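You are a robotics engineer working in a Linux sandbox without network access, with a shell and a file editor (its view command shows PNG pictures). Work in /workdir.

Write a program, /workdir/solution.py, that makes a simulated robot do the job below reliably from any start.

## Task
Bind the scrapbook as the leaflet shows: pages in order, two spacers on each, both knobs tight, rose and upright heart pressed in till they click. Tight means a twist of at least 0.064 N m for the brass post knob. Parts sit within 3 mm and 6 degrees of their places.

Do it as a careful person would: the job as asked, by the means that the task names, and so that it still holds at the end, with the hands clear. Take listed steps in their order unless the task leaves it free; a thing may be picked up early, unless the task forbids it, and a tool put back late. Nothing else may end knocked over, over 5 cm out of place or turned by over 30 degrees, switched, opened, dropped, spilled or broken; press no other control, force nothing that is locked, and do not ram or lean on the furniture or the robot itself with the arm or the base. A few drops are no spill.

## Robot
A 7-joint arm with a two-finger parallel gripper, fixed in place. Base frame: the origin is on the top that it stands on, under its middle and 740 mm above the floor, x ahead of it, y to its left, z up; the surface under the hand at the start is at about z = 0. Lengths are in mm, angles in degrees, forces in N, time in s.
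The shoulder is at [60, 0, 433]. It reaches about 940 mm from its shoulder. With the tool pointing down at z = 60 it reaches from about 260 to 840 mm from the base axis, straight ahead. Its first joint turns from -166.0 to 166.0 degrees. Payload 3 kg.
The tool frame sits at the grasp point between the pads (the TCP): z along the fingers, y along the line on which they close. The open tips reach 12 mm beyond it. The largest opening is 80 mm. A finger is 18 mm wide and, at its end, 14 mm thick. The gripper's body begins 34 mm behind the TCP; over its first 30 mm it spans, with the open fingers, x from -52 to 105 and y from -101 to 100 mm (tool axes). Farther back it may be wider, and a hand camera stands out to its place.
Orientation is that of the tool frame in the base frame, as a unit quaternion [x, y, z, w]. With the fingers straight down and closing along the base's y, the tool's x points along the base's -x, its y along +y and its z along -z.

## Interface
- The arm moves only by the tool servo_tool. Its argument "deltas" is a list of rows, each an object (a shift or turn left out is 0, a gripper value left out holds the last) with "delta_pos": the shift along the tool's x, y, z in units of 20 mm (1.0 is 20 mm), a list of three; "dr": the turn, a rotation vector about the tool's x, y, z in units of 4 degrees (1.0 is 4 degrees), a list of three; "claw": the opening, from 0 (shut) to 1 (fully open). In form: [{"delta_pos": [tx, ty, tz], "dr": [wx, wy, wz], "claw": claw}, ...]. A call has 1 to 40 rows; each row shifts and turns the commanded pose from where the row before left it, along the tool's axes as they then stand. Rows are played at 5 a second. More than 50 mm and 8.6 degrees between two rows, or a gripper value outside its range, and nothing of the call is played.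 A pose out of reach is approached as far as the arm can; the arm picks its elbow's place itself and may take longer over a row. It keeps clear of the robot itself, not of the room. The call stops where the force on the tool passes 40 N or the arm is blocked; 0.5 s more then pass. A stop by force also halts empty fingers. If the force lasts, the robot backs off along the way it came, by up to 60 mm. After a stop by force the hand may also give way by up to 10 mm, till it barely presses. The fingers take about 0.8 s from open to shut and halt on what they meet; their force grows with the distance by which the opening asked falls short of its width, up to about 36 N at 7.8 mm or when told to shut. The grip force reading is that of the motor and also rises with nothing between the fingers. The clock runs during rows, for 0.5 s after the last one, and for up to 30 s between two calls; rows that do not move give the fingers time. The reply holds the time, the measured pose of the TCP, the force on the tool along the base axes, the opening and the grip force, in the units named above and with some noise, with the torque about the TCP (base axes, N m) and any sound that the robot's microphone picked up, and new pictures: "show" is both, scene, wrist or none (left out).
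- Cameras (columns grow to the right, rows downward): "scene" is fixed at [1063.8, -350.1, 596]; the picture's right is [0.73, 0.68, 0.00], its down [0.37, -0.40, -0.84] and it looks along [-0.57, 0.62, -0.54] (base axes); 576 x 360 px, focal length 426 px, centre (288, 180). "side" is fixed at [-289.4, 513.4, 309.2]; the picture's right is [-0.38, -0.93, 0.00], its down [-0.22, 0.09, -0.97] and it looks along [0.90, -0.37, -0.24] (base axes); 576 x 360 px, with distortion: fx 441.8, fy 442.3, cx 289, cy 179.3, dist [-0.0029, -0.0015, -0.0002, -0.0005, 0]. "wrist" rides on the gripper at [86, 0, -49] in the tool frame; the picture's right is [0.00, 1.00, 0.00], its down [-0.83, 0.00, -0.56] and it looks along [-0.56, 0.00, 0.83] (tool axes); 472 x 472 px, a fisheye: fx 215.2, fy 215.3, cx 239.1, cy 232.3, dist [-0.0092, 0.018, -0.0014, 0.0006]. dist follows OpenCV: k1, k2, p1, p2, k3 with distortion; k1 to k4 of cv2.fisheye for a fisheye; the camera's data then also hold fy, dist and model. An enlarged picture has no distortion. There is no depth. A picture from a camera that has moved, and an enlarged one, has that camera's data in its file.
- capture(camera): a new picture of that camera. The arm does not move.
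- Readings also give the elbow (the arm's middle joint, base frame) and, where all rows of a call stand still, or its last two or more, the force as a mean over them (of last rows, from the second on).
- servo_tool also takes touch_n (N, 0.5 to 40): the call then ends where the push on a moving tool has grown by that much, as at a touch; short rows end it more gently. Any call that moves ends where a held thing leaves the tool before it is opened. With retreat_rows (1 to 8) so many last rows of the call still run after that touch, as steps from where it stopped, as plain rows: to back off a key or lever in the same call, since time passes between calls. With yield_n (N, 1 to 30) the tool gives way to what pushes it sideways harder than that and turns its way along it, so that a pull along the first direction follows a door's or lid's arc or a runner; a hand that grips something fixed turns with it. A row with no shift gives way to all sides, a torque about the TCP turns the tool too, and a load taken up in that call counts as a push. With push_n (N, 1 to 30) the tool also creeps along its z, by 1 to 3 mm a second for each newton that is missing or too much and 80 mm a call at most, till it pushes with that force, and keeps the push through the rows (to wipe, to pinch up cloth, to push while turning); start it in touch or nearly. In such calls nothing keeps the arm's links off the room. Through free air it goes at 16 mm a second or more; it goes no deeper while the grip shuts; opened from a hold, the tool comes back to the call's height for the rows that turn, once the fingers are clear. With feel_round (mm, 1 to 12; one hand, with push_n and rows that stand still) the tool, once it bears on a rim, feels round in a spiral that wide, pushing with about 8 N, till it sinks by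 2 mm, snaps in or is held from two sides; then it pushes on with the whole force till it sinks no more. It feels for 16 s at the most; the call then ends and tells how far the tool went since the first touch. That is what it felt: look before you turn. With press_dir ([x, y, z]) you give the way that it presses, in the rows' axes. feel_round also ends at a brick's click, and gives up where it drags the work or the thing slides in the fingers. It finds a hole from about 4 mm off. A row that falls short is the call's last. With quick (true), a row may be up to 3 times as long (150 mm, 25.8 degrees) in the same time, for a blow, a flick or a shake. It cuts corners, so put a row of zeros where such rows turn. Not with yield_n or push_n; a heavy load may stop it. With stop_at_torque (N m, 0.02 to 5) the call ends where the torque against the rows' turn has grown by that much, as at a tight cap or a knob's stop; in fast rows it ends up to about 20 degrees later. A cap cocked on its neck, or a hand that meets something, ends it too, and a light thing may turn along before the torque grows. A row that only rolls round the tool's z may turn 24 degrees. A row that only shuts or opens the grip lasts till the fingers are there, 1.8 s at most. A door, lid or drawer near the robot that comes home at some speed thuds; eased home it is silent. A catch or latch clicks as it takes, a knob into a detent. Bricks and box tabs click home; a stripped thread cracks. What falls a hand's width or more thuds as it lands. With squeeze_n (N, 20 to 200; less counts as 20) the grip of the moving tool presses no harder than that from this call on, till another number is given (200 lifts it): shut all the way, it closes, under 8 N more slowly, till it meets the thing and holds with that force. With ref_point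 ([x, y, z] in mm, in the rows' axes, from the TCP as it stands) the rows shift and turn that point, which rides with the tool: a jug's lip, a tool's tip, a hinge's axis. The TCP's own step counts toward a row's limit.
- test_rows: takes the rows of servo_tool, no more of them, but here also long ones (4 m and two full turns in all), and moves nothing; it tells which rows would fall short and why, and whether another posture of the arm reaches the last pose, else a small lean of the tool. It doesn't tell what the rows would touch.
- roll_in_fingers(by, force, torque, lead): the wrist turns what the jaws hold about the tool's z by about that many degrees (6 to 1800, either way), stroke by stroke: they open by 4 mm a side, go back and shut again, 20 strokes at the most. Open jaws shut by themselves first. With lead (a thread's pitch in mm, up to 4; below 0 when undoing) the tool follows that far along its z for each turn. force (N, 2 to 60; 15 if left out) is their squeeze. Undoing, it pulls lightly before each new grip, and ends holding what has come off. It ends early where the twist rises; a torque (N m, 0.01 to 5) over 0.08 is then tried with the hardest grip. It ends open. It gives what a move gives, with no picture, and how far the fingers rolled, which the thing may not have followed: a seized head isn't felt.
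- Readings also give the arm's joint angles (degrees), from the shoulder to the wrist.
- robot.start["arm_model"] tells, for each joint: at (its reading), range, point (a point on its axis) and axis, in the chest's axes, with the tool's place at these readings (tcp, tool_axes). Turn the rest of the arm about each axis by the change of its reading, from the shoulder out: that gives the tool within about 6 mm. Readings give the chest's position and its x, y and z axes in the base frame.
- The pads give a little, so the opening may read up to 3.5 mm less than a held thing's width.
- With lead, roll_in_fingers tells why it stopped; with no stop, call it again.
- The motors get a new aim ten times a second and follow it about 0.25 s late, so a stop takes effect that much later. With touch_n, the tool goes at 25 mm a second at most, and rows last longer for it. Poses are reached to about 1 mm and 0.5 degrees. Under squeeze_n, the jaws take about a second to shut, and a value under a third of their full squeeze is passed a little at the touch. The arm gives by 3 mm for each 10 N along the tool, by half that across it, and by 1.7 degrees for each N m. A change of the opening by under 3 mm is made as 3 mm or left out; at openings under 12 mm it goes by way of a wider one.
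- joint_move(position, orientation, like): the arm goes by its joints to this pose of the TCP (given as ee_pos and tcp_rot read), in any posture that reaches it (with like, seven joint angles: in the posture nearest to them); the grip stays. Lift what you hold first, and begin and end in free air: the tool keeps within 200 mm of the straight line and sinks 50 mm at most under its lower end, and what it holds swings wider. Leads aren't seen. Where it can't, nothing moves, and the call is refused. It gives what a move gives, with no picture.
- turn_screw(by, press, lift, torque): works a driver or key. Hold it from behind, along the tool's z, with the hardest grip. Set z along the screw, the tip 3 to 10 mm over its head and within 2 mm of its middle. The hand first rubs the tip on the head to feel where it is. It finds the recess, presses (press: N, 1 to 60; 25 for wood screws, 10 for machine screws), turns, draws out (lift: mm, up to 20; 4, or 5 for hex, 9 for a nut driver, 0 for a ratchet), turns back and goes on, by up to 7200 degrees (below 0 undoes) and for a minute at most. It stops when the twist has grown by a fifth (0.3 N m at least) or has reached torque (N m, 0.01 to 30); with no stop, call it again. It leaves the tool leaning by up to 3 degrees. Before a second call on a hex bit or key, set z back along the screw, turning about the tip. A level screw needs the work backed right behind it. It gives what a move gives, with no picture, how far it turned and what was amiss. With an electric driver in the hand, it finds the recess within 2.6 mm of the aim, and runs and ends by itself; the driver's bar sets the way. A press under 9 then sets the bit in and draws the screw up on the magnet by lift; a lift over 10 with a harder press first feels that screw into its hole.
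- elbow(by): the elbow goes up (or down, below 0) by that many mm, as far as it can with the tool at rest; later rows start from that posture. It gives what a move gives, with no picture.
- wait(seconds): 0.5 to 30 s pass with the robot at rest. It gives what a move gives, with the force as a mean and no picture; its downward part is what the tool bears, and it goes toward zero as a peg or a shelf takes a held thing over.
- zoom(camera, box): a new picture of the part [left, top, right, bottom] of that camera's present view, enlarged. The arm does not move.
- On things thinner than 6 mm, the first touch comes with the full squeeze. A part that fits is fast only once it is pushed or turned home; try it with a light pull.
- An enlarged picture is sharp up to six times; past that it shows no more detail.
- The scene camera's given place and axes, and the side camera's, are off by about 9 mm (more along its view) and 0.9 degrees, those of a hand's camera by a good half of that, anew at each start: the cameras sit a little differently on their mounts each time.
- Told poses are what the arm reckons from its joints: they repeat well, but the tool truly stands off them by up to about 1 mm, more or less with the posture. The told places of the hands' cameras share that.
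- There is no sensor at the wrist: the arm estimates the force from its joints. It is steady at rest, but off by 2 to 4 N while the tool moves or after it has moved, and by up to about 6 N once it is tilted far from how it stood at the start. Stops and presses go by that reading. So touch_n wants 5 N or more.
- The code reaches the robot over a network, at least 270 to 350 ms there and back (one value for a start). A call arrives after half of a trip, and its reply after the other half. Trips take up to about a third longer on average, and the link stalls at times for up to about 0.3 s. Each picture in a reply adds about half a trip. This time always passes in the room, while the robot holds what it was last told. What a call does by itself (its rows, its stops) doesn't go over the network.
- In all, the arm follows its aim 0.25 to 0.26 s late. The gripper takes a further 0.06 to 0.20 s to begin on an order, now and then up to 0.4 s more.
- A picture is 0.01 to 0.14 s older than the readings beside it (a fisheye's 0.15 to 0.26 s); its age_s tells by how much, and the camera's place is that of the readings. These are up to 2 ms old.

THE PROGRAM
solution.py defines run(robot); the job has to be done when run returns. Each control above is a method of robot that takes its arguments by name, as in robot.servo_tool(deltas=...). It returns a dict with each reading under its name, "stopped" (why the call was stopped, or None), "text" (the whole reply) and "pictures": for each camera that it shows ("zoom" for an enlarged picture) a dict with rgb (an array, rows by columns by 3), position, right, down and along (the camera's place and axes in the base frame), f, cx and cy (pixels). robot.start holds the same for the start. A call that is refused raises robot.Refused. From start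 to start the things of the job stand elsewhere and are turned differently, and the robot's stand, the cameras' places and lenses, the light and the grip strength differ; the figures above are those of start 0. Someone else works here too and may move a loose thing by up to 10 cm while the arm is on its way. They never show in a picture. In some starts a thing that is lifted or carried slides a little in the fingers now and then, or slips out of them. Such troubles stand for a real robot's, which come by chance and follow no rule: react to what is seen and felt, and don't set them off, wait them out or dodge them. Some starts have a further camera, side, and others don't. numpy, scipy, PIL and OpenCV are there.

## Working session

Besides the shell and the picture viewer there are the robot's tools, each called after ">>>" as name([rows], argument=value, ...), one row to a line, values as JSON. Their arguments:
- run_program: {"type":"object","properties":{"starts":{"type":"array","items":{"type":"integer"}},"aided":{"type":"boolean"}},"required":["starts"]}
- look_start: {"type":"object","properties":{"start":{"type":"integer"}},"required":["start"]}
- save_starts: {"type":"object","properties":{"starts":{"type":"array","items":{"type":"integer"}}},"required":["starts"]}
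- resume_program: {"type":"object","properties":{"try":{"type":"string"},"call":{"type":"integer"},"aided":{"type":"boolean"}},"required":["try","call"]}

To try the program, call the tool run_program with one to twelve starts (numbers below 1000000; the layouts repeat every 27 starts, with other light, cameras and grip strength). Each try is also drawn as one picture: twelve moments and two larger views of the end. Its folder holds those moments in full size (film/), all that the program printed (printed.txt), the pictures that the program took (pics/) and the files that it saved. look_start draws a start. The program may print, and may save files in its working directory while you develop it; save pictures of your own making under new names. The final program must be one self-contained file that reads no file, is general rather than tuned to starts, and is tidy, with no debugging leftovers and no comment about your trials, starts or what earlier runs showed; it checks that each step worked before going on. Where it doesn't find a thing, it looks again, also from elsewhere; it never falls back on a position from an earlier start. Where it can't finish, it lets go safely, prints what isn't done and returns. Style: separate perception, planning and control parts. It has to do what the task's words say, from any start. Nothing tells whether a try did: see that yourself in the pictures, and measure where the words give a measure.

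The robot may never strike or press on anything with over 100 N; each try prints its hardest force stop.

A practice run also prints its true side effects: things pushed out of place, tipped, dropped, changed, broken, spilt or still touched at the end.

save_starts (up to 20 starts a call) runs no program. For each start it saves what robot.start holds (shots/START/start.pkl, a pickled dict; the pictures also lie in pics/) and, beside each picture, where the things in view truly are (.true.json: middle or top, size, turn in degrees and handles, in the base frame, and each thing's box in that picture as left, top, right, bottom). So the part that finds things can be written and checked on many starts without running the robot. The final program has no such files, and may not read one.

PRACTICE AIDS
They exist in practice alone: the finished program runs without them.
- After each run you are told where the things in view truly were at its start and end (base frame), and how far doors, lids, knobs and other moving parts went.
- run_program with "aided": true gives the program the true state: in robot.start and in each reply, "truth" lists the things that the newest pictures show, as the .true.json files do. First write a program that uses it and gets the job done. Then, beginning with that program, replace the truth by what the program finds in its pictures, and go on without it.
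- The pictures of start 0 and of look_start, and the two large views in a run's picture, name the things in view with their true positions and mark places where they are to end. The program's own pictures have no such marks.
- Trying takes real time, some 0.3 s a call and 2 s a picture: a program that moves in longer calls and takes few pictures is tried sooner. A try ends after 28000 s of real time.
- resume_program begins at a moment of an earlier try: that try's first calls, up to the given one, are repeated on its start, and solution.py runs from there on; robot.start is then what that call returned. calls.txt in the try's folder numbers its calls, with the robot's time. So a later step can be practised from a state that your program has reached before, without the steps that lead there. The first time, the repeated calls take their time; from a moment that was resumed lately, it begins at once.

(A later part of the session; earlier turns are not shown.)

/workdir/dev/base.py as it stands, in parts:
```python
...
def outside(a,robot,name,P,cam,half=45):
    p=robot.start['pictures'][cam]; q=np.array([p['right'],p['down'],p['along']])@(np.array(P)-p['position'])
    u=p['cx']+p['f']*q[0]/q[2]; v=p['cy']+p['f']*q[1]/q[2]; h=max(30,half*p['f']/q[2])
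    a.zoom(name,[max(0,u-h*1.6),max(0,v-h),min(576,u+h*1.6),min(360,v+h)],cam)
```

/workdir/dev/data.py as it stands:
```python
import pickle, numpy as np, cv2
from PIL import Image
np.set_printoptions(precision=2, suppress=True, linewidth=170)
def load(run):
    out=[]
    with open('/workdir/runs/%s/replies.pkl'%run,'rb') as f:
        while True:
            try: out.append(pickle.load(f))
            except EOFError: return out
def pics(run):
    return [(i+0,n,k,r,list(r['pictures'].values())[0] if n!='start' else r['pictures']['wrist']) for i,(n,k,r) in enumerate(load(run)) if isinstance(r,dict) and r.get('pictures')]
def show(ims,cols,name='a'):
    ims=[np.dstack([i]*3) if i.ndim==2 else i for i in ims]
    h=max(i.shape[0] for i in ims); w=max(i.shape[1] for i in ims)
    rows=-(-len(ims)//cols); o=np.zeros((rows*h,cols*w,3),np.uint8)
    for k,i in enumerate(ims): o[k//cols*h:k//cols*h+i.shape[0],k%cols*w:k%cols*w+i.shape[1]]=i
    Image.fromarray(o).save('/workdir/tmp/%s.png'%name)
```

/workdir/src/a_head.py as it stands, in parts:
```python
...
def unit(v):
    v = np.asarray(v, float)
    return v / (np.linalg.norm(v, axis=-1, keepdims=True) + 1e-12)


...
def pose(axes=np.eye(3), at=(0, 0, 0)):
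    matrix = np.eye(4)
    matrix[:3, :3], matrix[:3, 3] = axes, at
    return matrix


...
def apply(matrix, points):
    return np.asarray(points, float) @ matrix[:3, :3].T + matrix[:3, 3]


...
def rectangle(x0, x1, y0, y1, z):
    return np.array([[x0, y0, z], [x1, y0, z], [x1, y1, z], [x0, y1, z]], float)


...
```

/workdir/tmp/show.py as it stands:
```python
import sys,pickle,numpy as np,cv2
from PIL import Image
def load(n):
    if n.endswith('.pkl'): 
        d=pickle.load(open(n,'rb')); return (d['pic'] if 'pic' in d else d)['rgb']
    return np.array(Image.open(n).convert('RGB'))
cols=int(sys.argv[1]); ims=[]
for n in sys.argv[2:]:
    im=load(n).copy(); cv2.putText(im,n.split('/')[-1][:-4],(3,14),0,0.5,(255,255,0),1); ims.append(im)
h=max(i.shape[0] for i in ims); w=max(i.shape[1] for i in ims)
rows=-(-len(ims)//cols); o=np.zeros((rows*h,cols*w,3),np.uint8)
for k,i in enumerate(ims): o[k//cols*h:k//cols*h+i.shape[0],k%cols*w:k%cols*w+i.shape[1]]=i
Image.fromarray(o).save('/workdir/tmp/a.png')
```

View /workdir/tmp/a.png

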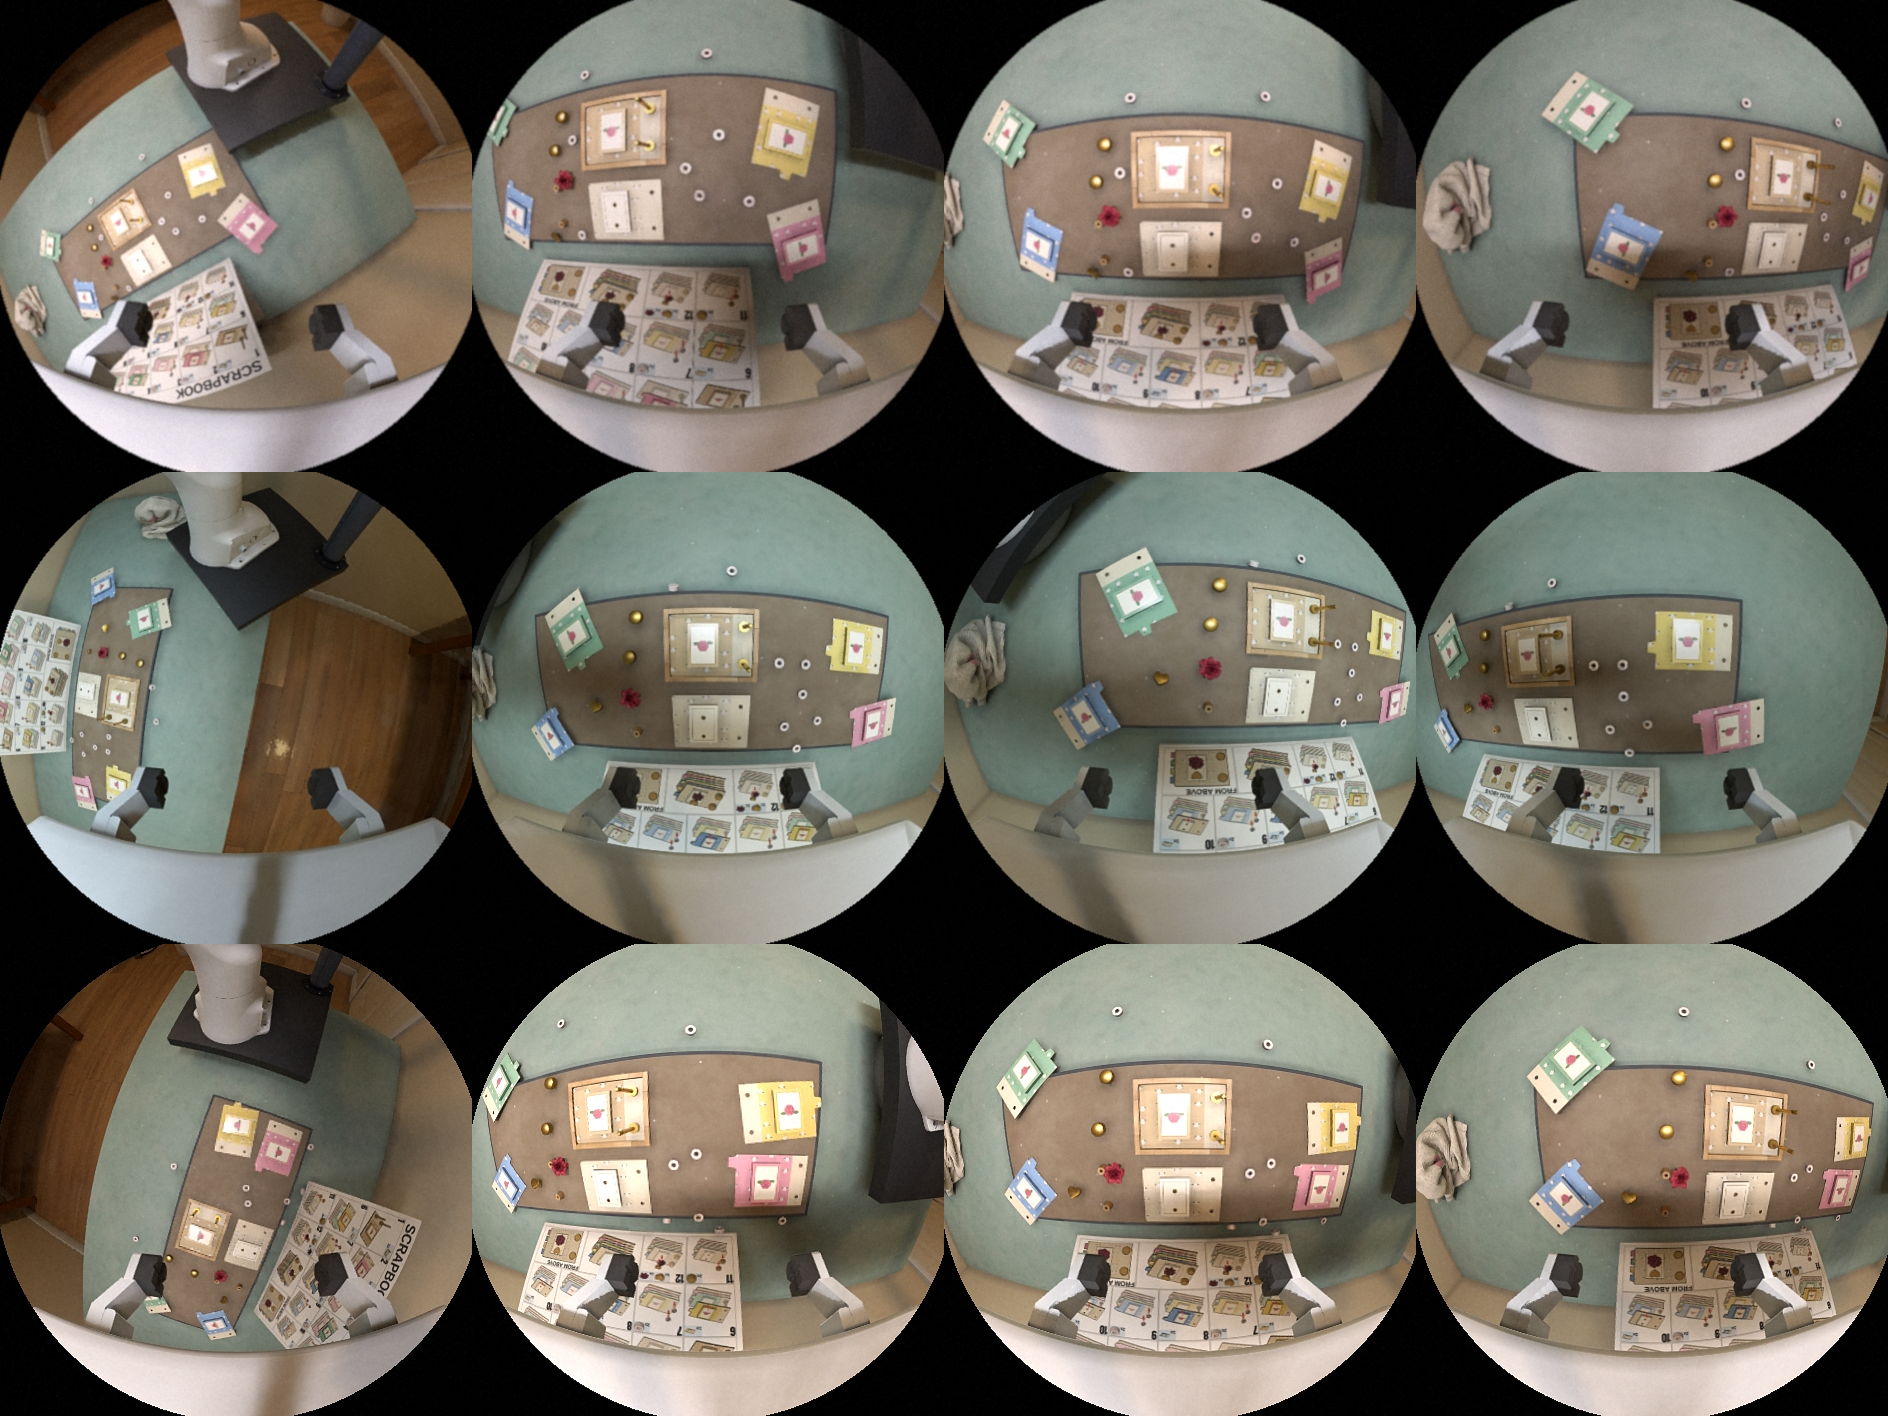

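```bash
cd /workdir && ls runs/006_start4/*.pkl runs/007_start4/*.pkl runs/009_start4/*.pkl | xargs -n1 basename | tr '\n' ' '; cd runs/006_start4 && python ../../tmp/show.py 4 c0.pkl c3.pkl cov0.pkl h0.pkl h1.pkl r0.pkl k0.pkl k1.pkl ../007_start4/y0.pkl ../007_start4/pk0.pkl ../007_start4/p0.pkl ../007_start4/top.pkl
```

```text
c0.pkl c1.pkl c2.pkl c3.pkl c4.pkl c5.pkl c6.pkl c7.pkl c8.pkl c9.pkl cov0.pkl cov1.pkl h0.pkl h1.pkl h2.pkl h3.pkl k0.pkl k1.pkl r0.pkl r1.pkl fing.pkl hand1.pkl hand2.pkl hand3.pkl p0.pkl p1.pkl p2.pkl pk0.pkl sd.pkl top.pkl y0.pkl y1.pkl y2.pkl kn0.pkl kn1.pkl kn2.pkl kn3.pkl kn4.pkl kn5.pkl pg0.pkl pg1.pkl pg2.pkl pg3.pkl ro0.pkl ro1.pkl ro2.pkl ro3.pkl ro4.pkl ro5.pkl sp0.pkl sp1.pkl sp2.pkl sp3.pkl 
```

View /workdir/tmp/a.png

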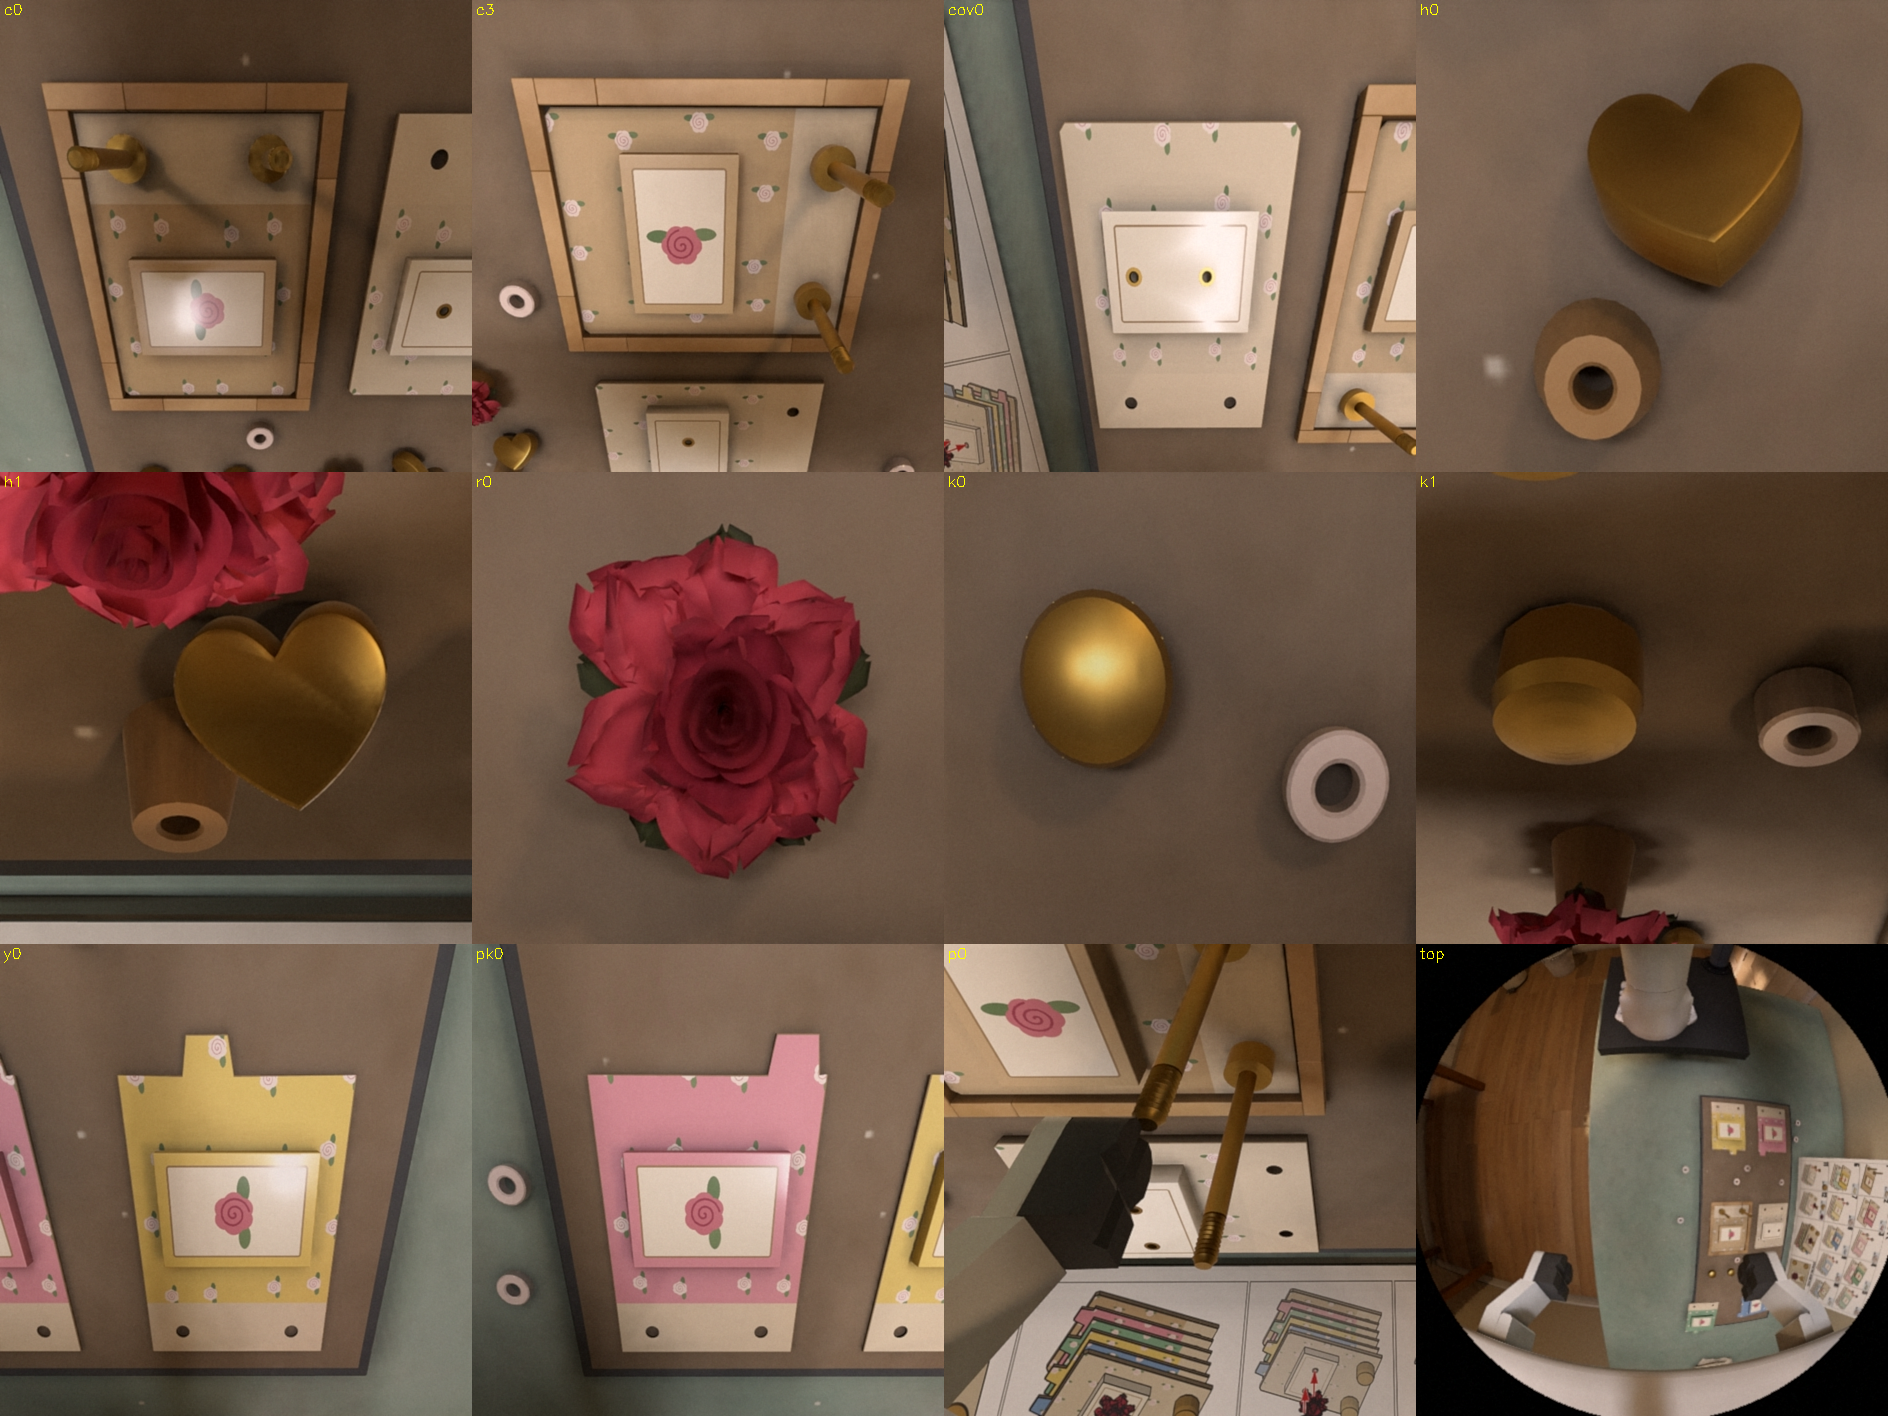

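```bash
cd /workdir/runs/009_start4 && python ../../tmp/show.py 4 pg0.pkl pg1.pkl pg2.pkl sp0.pkl sp1.pkl sp2.pkl kn0.pkl kn1.pkl kn3.pkl ro1.pkl ro4.pkl ../006_start4/h2.pkl; ls /workdir/pics /workdir/runs/00[2-5]*/ | head -70
```

```text
/workdir/pics:

/workdir/runs/002_start1/:
pics

/workdir/runs/003_start4/:
calls.txt
film
film.png
pics
printed.txt
solution.py

/workdir/runs/004_start4/:
book.png
calls.txt
film
film.png
heart.png
leaf.png
leaf0.png
leaf1.png
leaf2.png
leaf3.png
leaf4.png
leaf5.png
pics
printed.txt
solution.py

/workdir/runs/005_start4/:
calls.txt
film
film.png
pics
printed.txt
s1.pkl
s2.pkl
solution.py
w0.pkl
w1.pkl
z1.pkl
z2.pkl
z3.pkl
z4.pkl
z5.pkl
```

View /workdir/tmp/a.png

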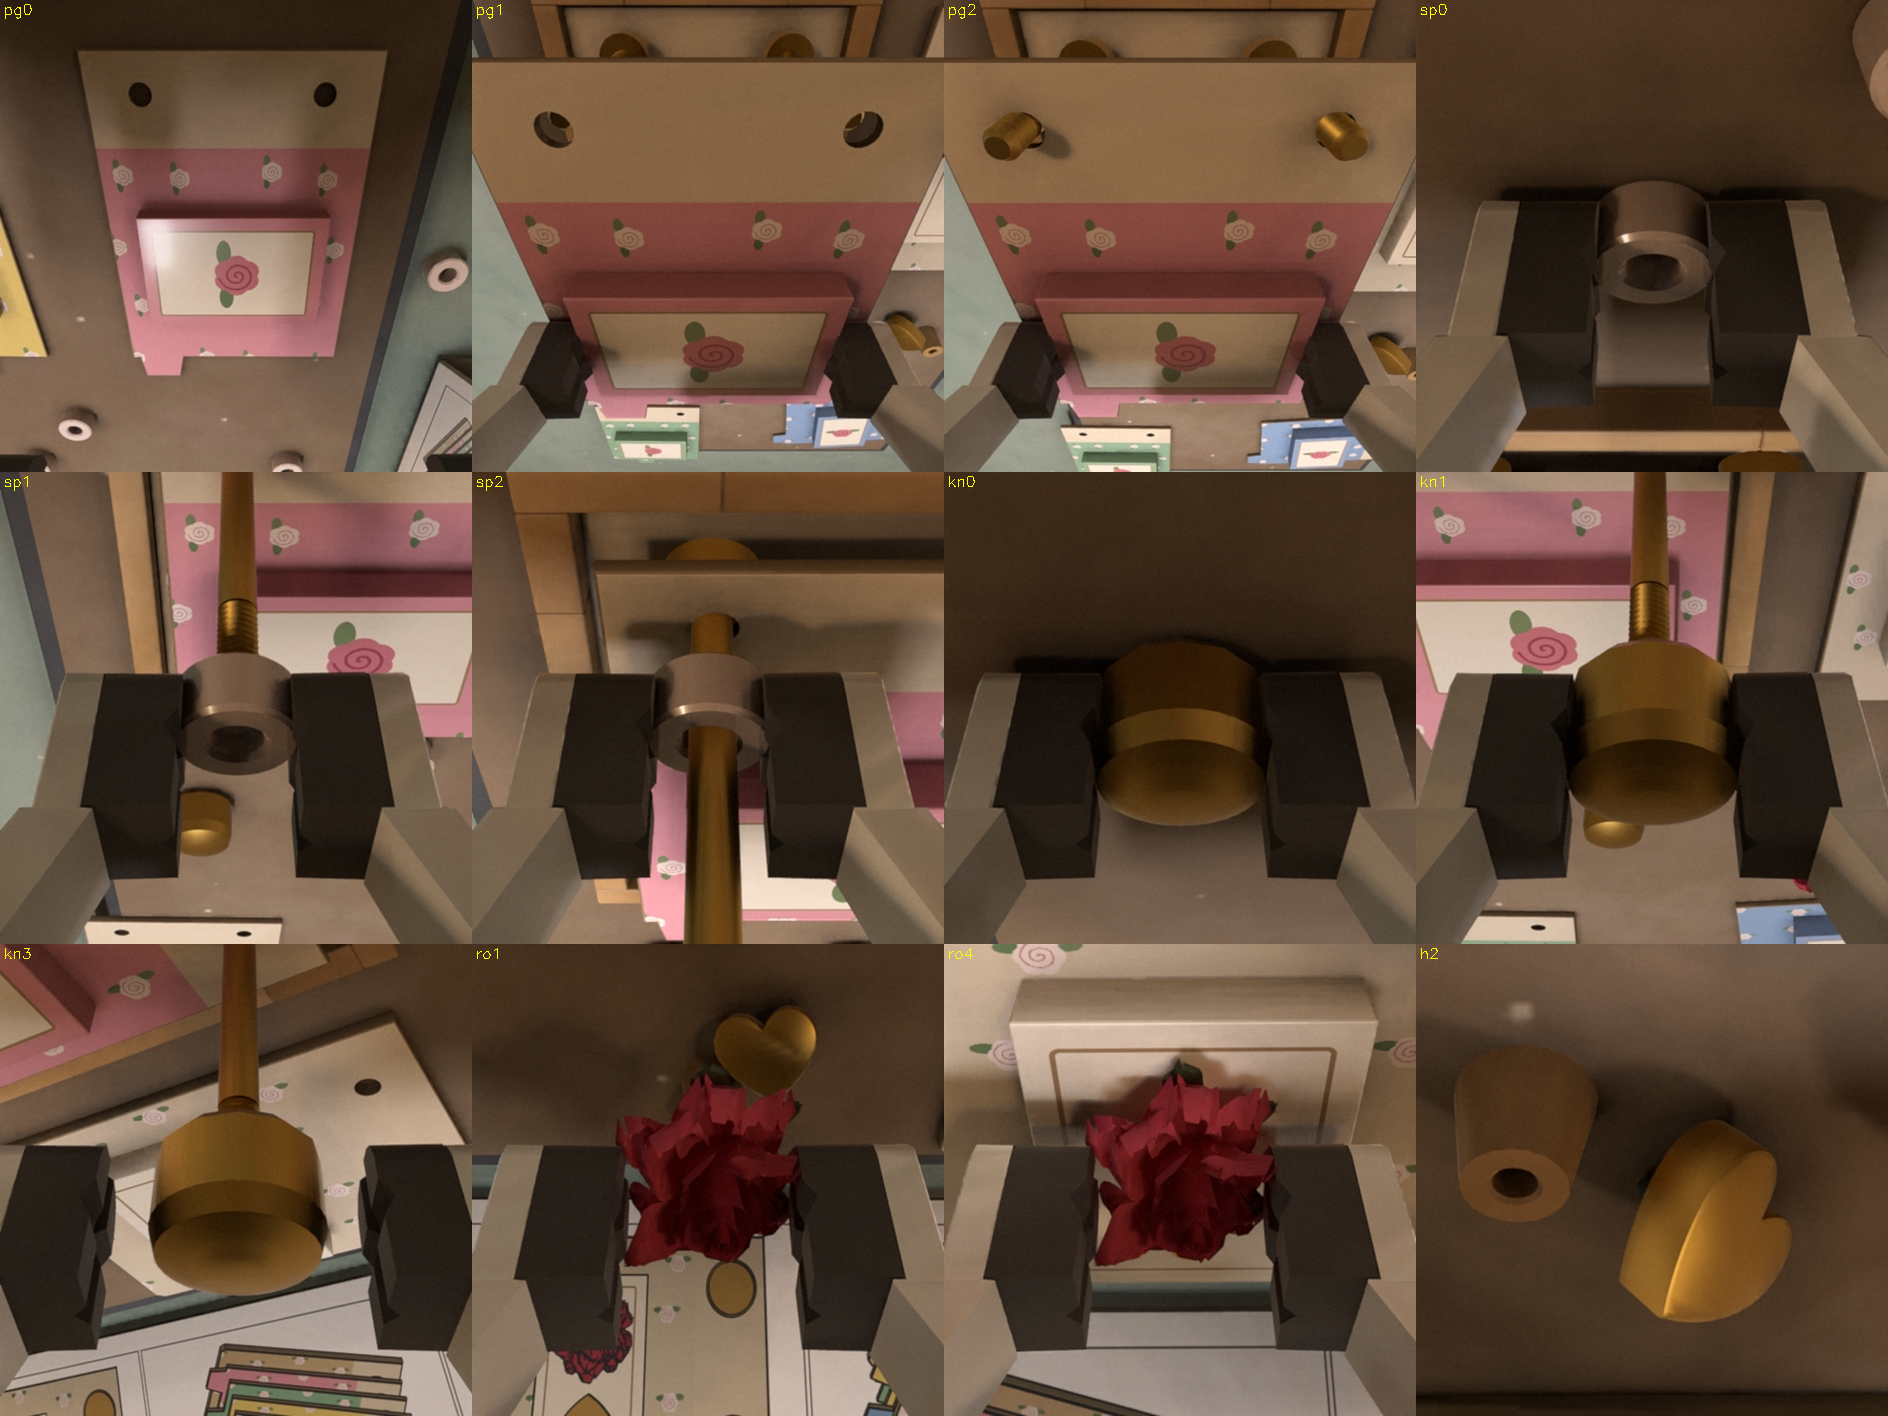

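```bash
cd /workdir/runs/004_start4 && python ../../tmp/show.py 3 leaf0.png leaf1.png leaf2.png leaf3.png leaf4.png leaf5.png; sed -n 60,400p /workdir/tmp/truth.txt | grep -v "0 \[11.0, 19.0\]" | grep -v " 0 \[11.0, 2[237].0\]" | grep -v "^[0-9]" | awk '{$1=$1};1' | sed 's/\[[0-9]*.0, [0-9]*.0, [0-9]*.0\] \(-\?[0-9]*.0 [0-9]* \[\)/\1/; s/\.0//g; s/ {}//' | grep -v " 0 \[0, 8\]" | grep -v "0 \[17, 40\]"
```

```text
pearl spacer [483, 286, 8] 50 58 [-3, 19]
red paper rose [677, 180, 22] 96 25 [1, 42]
pearl spacer [281, 408, 4] 111 180 [0, 8]
pearl spacer [329, 398, 4] -44 180 [0, 8]
blue album page [154, -437, 15] -48 8 [-1, 32]
pearl spacer [407, -136, 4] -32 180 [0, 8]
green album page [531, 494, 12] 36 7 [0, 24]
brass post knob [597, 140, 11] -1 90 [-3, 24]
pearl spacer [261, 149, 7] 168 90 [-3, 18]
blue album page [366, -183, 14] -49 11 [0, 29]
brass post knob [822, 225, 11] 65 27 [-3, 25]
pearl spacer [264, 342, 7] -13 90 [-3, 18]
red paper rose [609, 214, 22] -62 34 [0, 45]
pearl spacer [665, 390, 7] -174 90 [-3, 18]
blue album page [812, 360, 16] 65 10 [-1, 33]
pearl spacer [562, 390, 7] 170 90 [-3, 18]
blue album page [432, -186, 15] -14 8 [-1, 32]
green album page [273, 71, 14] -117 8 [0, 28]
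heart charm [503, -41, 18] 6 42 [5, 31]
green album page [788, 152, 15] 157 9 [0, 30]
green album page [861, 96, 16] 4 9 [0, 33]
pink album page [196, 332, 16] 14 11 [-1, 32]
blue album page [372, -181, 16] 47 9 [0, 31]
red paper rose [486, 47, 23] 134 0 [11, 34]
blue album page [377, -191, 15] 156 9 [-1, 31]
pearl spacer [496, 283, 7] -135 90 [-3, 18]
pearl spacer [766, 130, 4] 59 180 [0, 8]
red paper rose [420, -87, 23] 36 0 [11, 34]
blue album page [814, 343, 16] 112 9 [0, 31]
pearl spacer [392, 391, 7] 159 90 [-3, 18]
pearl spacer [490, 82, 4] 48 180 [0, 8]
red paper rose [608, 264, 24] 176 32 [1, 47]
pearl spacer [438, -322, 7] -102 90 [-3, 18]
green album page [796, 149, 15] 44 7 [0, 30]
pearl spacer [476, 130, 4] 29 180 [0, 8]
```

View /workdir/tmp/a.png

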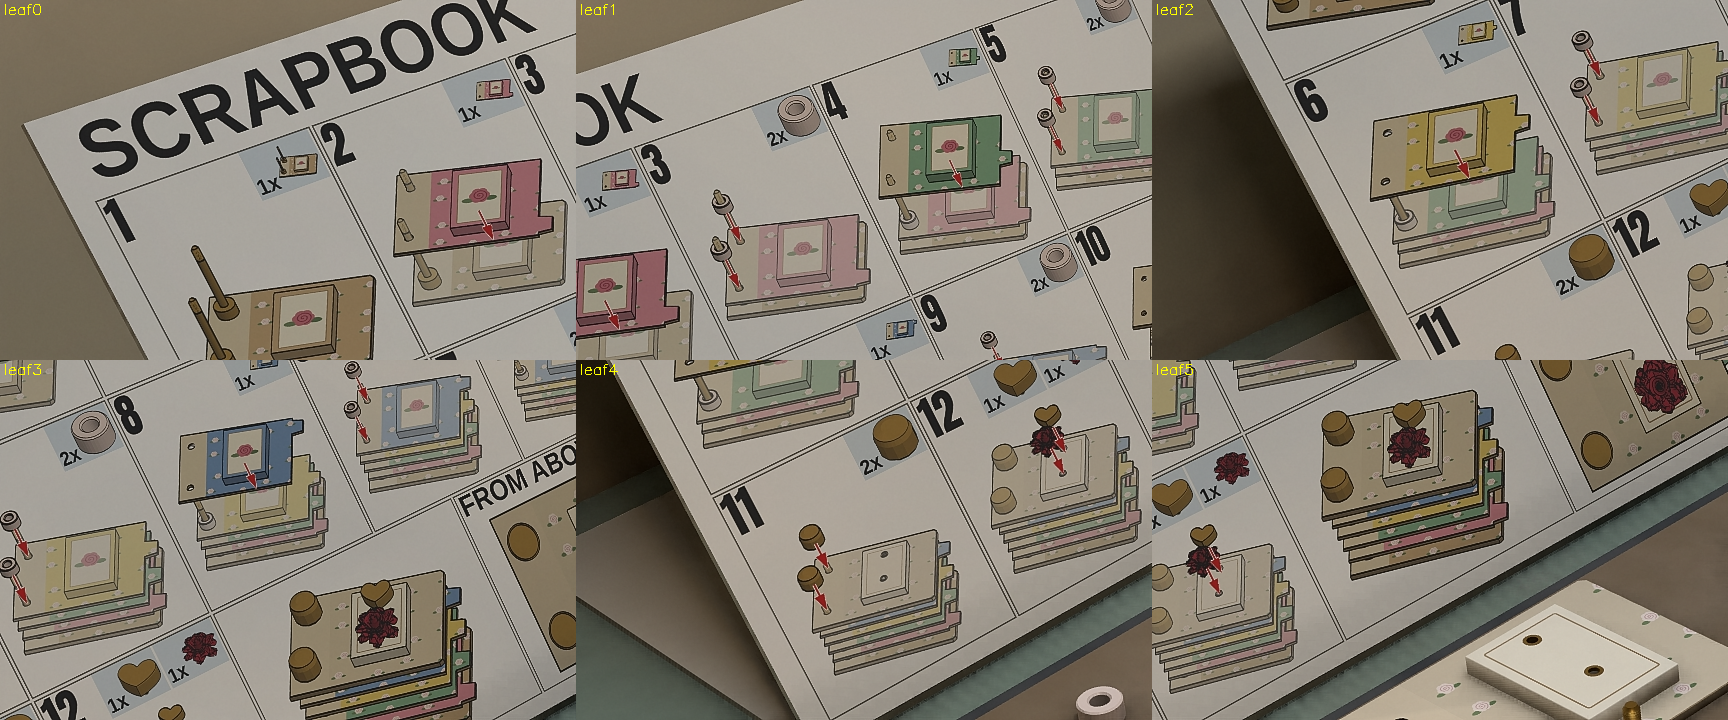

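```bash
cd /workdir/dev && python -c "
from data import *
ims=[]
for s in (5,6,7,9,13):
    P=pics('011_start%d'%s)
    ims+=[P[1][4]['rgb'],P[3][4]['rgb']]
show(ims,4)
"
```

```text
(no output)
```

View /workdir/tmp/a.png

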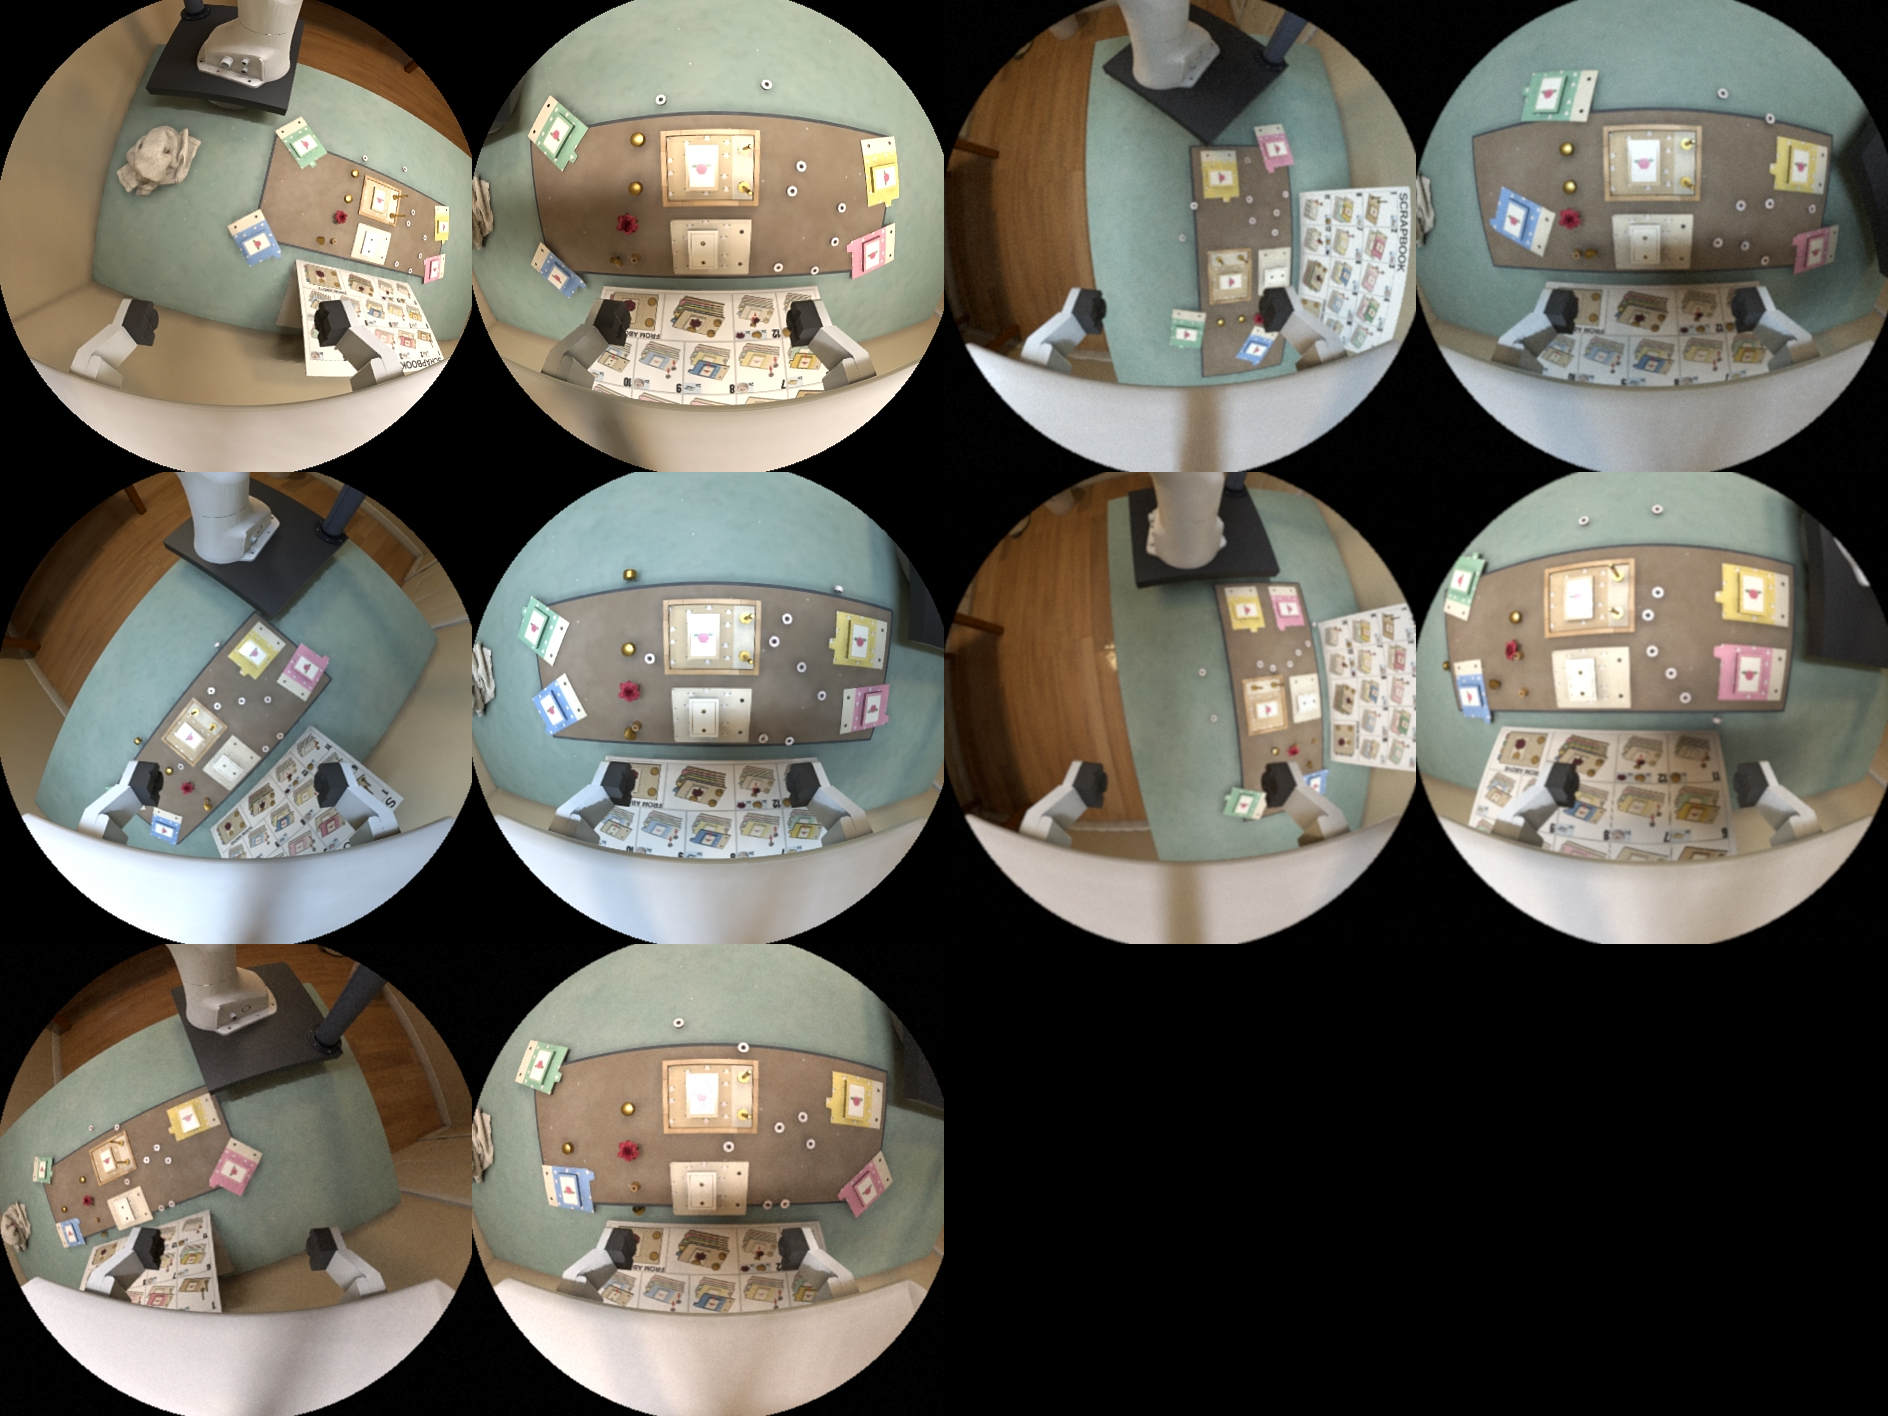

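```bash
cd /workdir && cat > src/c_view.py <<'EOF'


# ======================================================================================
# Perception
# ======================================================================================

def camera_pose(picture):
    u, _, v = np.linalg.svd(np.array([picture['right'], picture['down'], picture['along']]).T)
    return pose(u @ v, picture['position'])


def hand_pose(reply):
    return pose(Rotation.from_quat(reply['tcp_rot']).as_matrix(), reply['ee_pos'])


def tones(rgb):
    """Colours as logarithms, so that exposure and colour cast only shift them: light, gold, red."""
    red, green, blue = np.moveaxis(np.log(np.asarray(rgb, np.float32) + 14), -1, 0)
    return np.stack([(red + green + blue) / 3, red - blue, red - green], -1)


class Mount:
    """How the wrist camera sits on the hand: as told, and the measured error of that."""

    def __init__(self, start):
        self.lens = start['pictures']['wrist']
        self.told = np.linalg.inv(hand_pose(start)) @ camera_pose(self.lens)
        self.error = np.eye(4)

    def camera(self, hand):
        return hand @ self.told @ self.error


def to_pixels(lens, camera, points):
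    """Where base frame points fall in a picture; points behind the camera fall far outside."""
    local = (np.asarray(points, float) - camera[:3, 3]) @ camera[:3, :3]
    radius = np.hypot(local[..., 0], local[..., 1]) + 1e-9
    if lens.get('model') == 'fisheye':
        off_axis = np.arctan2(radius, local[..., 2])
        spread = off_axis * np.polyval([*lens['dist'][::-1], 1], off_axis ** 2)
    else:
        spread = radius / np.maximum(local[..., 2], 1e-3)
    focal = [lens['f'], lens.get('fy', lens['f'])]
    return local[..., :2] * (spread / radius)[..., None] * focal + [lens['cx'], lens['cy']]


def hidden_by_hand(hand, width, eye, points):
    """Which points have a finger or the gripper's body between them and the eye."""
    inverse = np.linalg.inv(hand)
    eye = apply(inverse, eye)
    way = apply(inverse, points) - eye + 1e-9
    hidden = np.zeros(way.shape[:-1], bool)
    for low, high in finger_boxes(width + 2, width + 2, 1.0, inner=False) + SCREENING_BOXES:
        near, far = (low - eye) / way, (high - eye) / way
        enter, leave = np.minimum(near, far).max(-1), np.maximum(near, far).min(-1)
        hidden |= (enter < leave) & (enter < 1) & (leave > 0)
    return hidden


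class View:
    """One picture of the wrist camera, plain or enlarged."""

    def __init__(self, picture, mount, width):
        self.lens, self.mount, self.width = picture, mount, width
        self.hand = camera_pose(picture) @ np.linalg.inv(mount.told)
        self.blurred = {0: tones(picture['rgb'])}

    @property
    def camera(self):
        return self.mount.camera(self.hand)

    @property
    def eye(self):
        return self.camera[:3, 3]

    def pixels(self, points):
        return to_pixels(self.lens, self.camera, points)

    def pixel_size(self, point):
        return np.linalg.norm(point - self.eye) / self.lens['f']

    def rays(self, pixels):
        """Base frame directions through pixels of an enlarged picture."""
        flat = (np.asarray(pixels, float) - [self.lens['cx'], self.lens['cy']]) / self.lens['f']
        return unit(np.concatenate([flat, np.ones_like(flat[..., :1])], -1)) @ self.camera[:3, :3].T

    def sees(self, points):
        size = self.lens['rgb'].shape[1::-1]
        pixels = self.pixels(points)
        inside = ((pixels > 2) & (pixels < np.subtract(size, 2))).all(-1)
        inside &= unit(points - self.eye) @ self.camera[:3, 2] > FIELD_COSINE
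        return inside & ~hidden_by_hand(self.hand, self.width, self.eye, points)

    def tones_at(self, points, blur=0):
        """The tones at a two-dimensional array of points."""
        if blur not in self.blurred:
            self.blurred[blur] = cv2.GaussianBlur(self.blurred[0], (0, 0), blur)
        pixels = (self.pixels(points) - 0.5).astype(np.float32)
        return cv2.remap(self.blurred[blur], pixels[..., 0], pixels[..., 1], cv2.INTER_LINEAR,
                         borderMode=cv2.BORDER_REPLICATE)


class Plan:
    """What the views show of a level plane, drawn from above; rows run along the frame's y."""

    def __init__(self, views, frame, x_range, y_range, step):
        self.frame, self.corner, self.step = frame, np.array([x_range[0], y_range[0]]), step
        xs, ys = np.meshgrid(np.arange(*x_range, step), np.arange(*y_range, step))
        self.points = apply(frame, np.dstack([xs, ys, np.zeros_like(xs)]))
        self.tones = np.zeros(self.points.shape, np.float32)
        weights = np.zeros(xs.shape, np.float32)
        for view in views:
            steep = unit(view.eye - self.points)[..., 2]
            weight = (view.sees(self.points) * np.maximum(steep, 0.05) ** 30).astype(np.float32)
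            self.tones += view.tones_at(self.points) * weight[..., None]
            weights += weight
        self.seen = weights > 0
        self.tones[self.seen] /= weights[self.seen][:, None]
        if self.seen.any():
            self.tones[~self.seen] = np.median(self.tones[self.seen], axis=0)

    def cells(self, points):
        return (apply(np.linalg.inv(self.frame), points)[..., :2] - self.corner) / self.step

    def point(self, column, row):
        return apply(self.frame, [*(self.corner + self.step * np.array([column, row])), 0])
EOF
cat > src/b_kit.py <<'EOF'
FIELD_COSINE = np.cos(np.radians(63))
def box(x0, x1, y0, y1, z0, z1):
    return np.array([x0, y0, z0], float), np.array([x1, y1, z1], float)
SCREENING_BOXES=[box(-24,26,-103,103,-62,-32)]
def finger_boxes(narrow, wide, margin, inner=True):
    boxes=[]
    for x,out,z0,z1 in ((9,14,-9,12),(11,27,-34,-5)):
        y0,y1=narrow/2,wide/2+out+margin
        boxes+=[box(-x-margin,x+margin,y0,y1,z0,z1+margin),box(-x-margin,x+margin,-y1,-y0,z0,z1+margin)]
    return boxes
EOF
cat > dev/lib.py <<'EOF'
import sys,glob,os
sys.path.insert(0,'/workdir/dev')
from data import *
_src=''.join(open(f).read() for f in sorted(glob.glob('/workdir/src/*.py')))
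open('/workdir/tmp/all.py','w').write(_src)
exec(compile(_src,'/workdir/tmp/all.py','exec'))
def rgb(t):
    l,g,r=np.moveaxis(t,-1,0); R=l+(g+r)/3
    return np.clip(np.exp(np.stack([R,R-r,R-g],-1))-14,0,255).astype(np.uint8)
def views_of(run):
    L=load(run); m=Mount(L[0][2]); out=[]; w=80
    for i,(n,k,r) in enumerate(L):
        if not isinstance(r,dict): continue
        w=r.get('width',w)
        if n!='start' and r.get('pictures'):
            v=View(list(r['pictures'].values())[0],m,w); v.n=i; v.reply=r; out.append(v)
    return m,out,L
EOF
cd dev && python -c "
from lib import *
ims=[]
for s in (0,2,3,5,6,7,9,13):
    m,V,L=views_of('011_start%d'%s)
    p=Plan(V[:1],pose(at=(0,0,15)),(-150,1000),(-700,700),2.5)
    im=rgb(p.tones); im[~p.seen]=0
    q=p.cells(np.array([V[0].eye+(c-V[0].eye)*(V[0].eye[2]-15)/(V[0].eye[2]-100) for c in rectangle(-200,147,-128,217,100)]))
    cv2.polylines(im,[q.astype(np.int32)],True,(255,255,0))
    ims.append(im[::-1])
show(ims,4); print(m.told)
"
```

```text
[[  0.    -0.83  -0.56  85.6 ]
 [  1.     0.    -0.     0.53]
 [  0.    -0.56   0.83 -48.8 ]
 [  0.     0.     0.     1.  ]]
```

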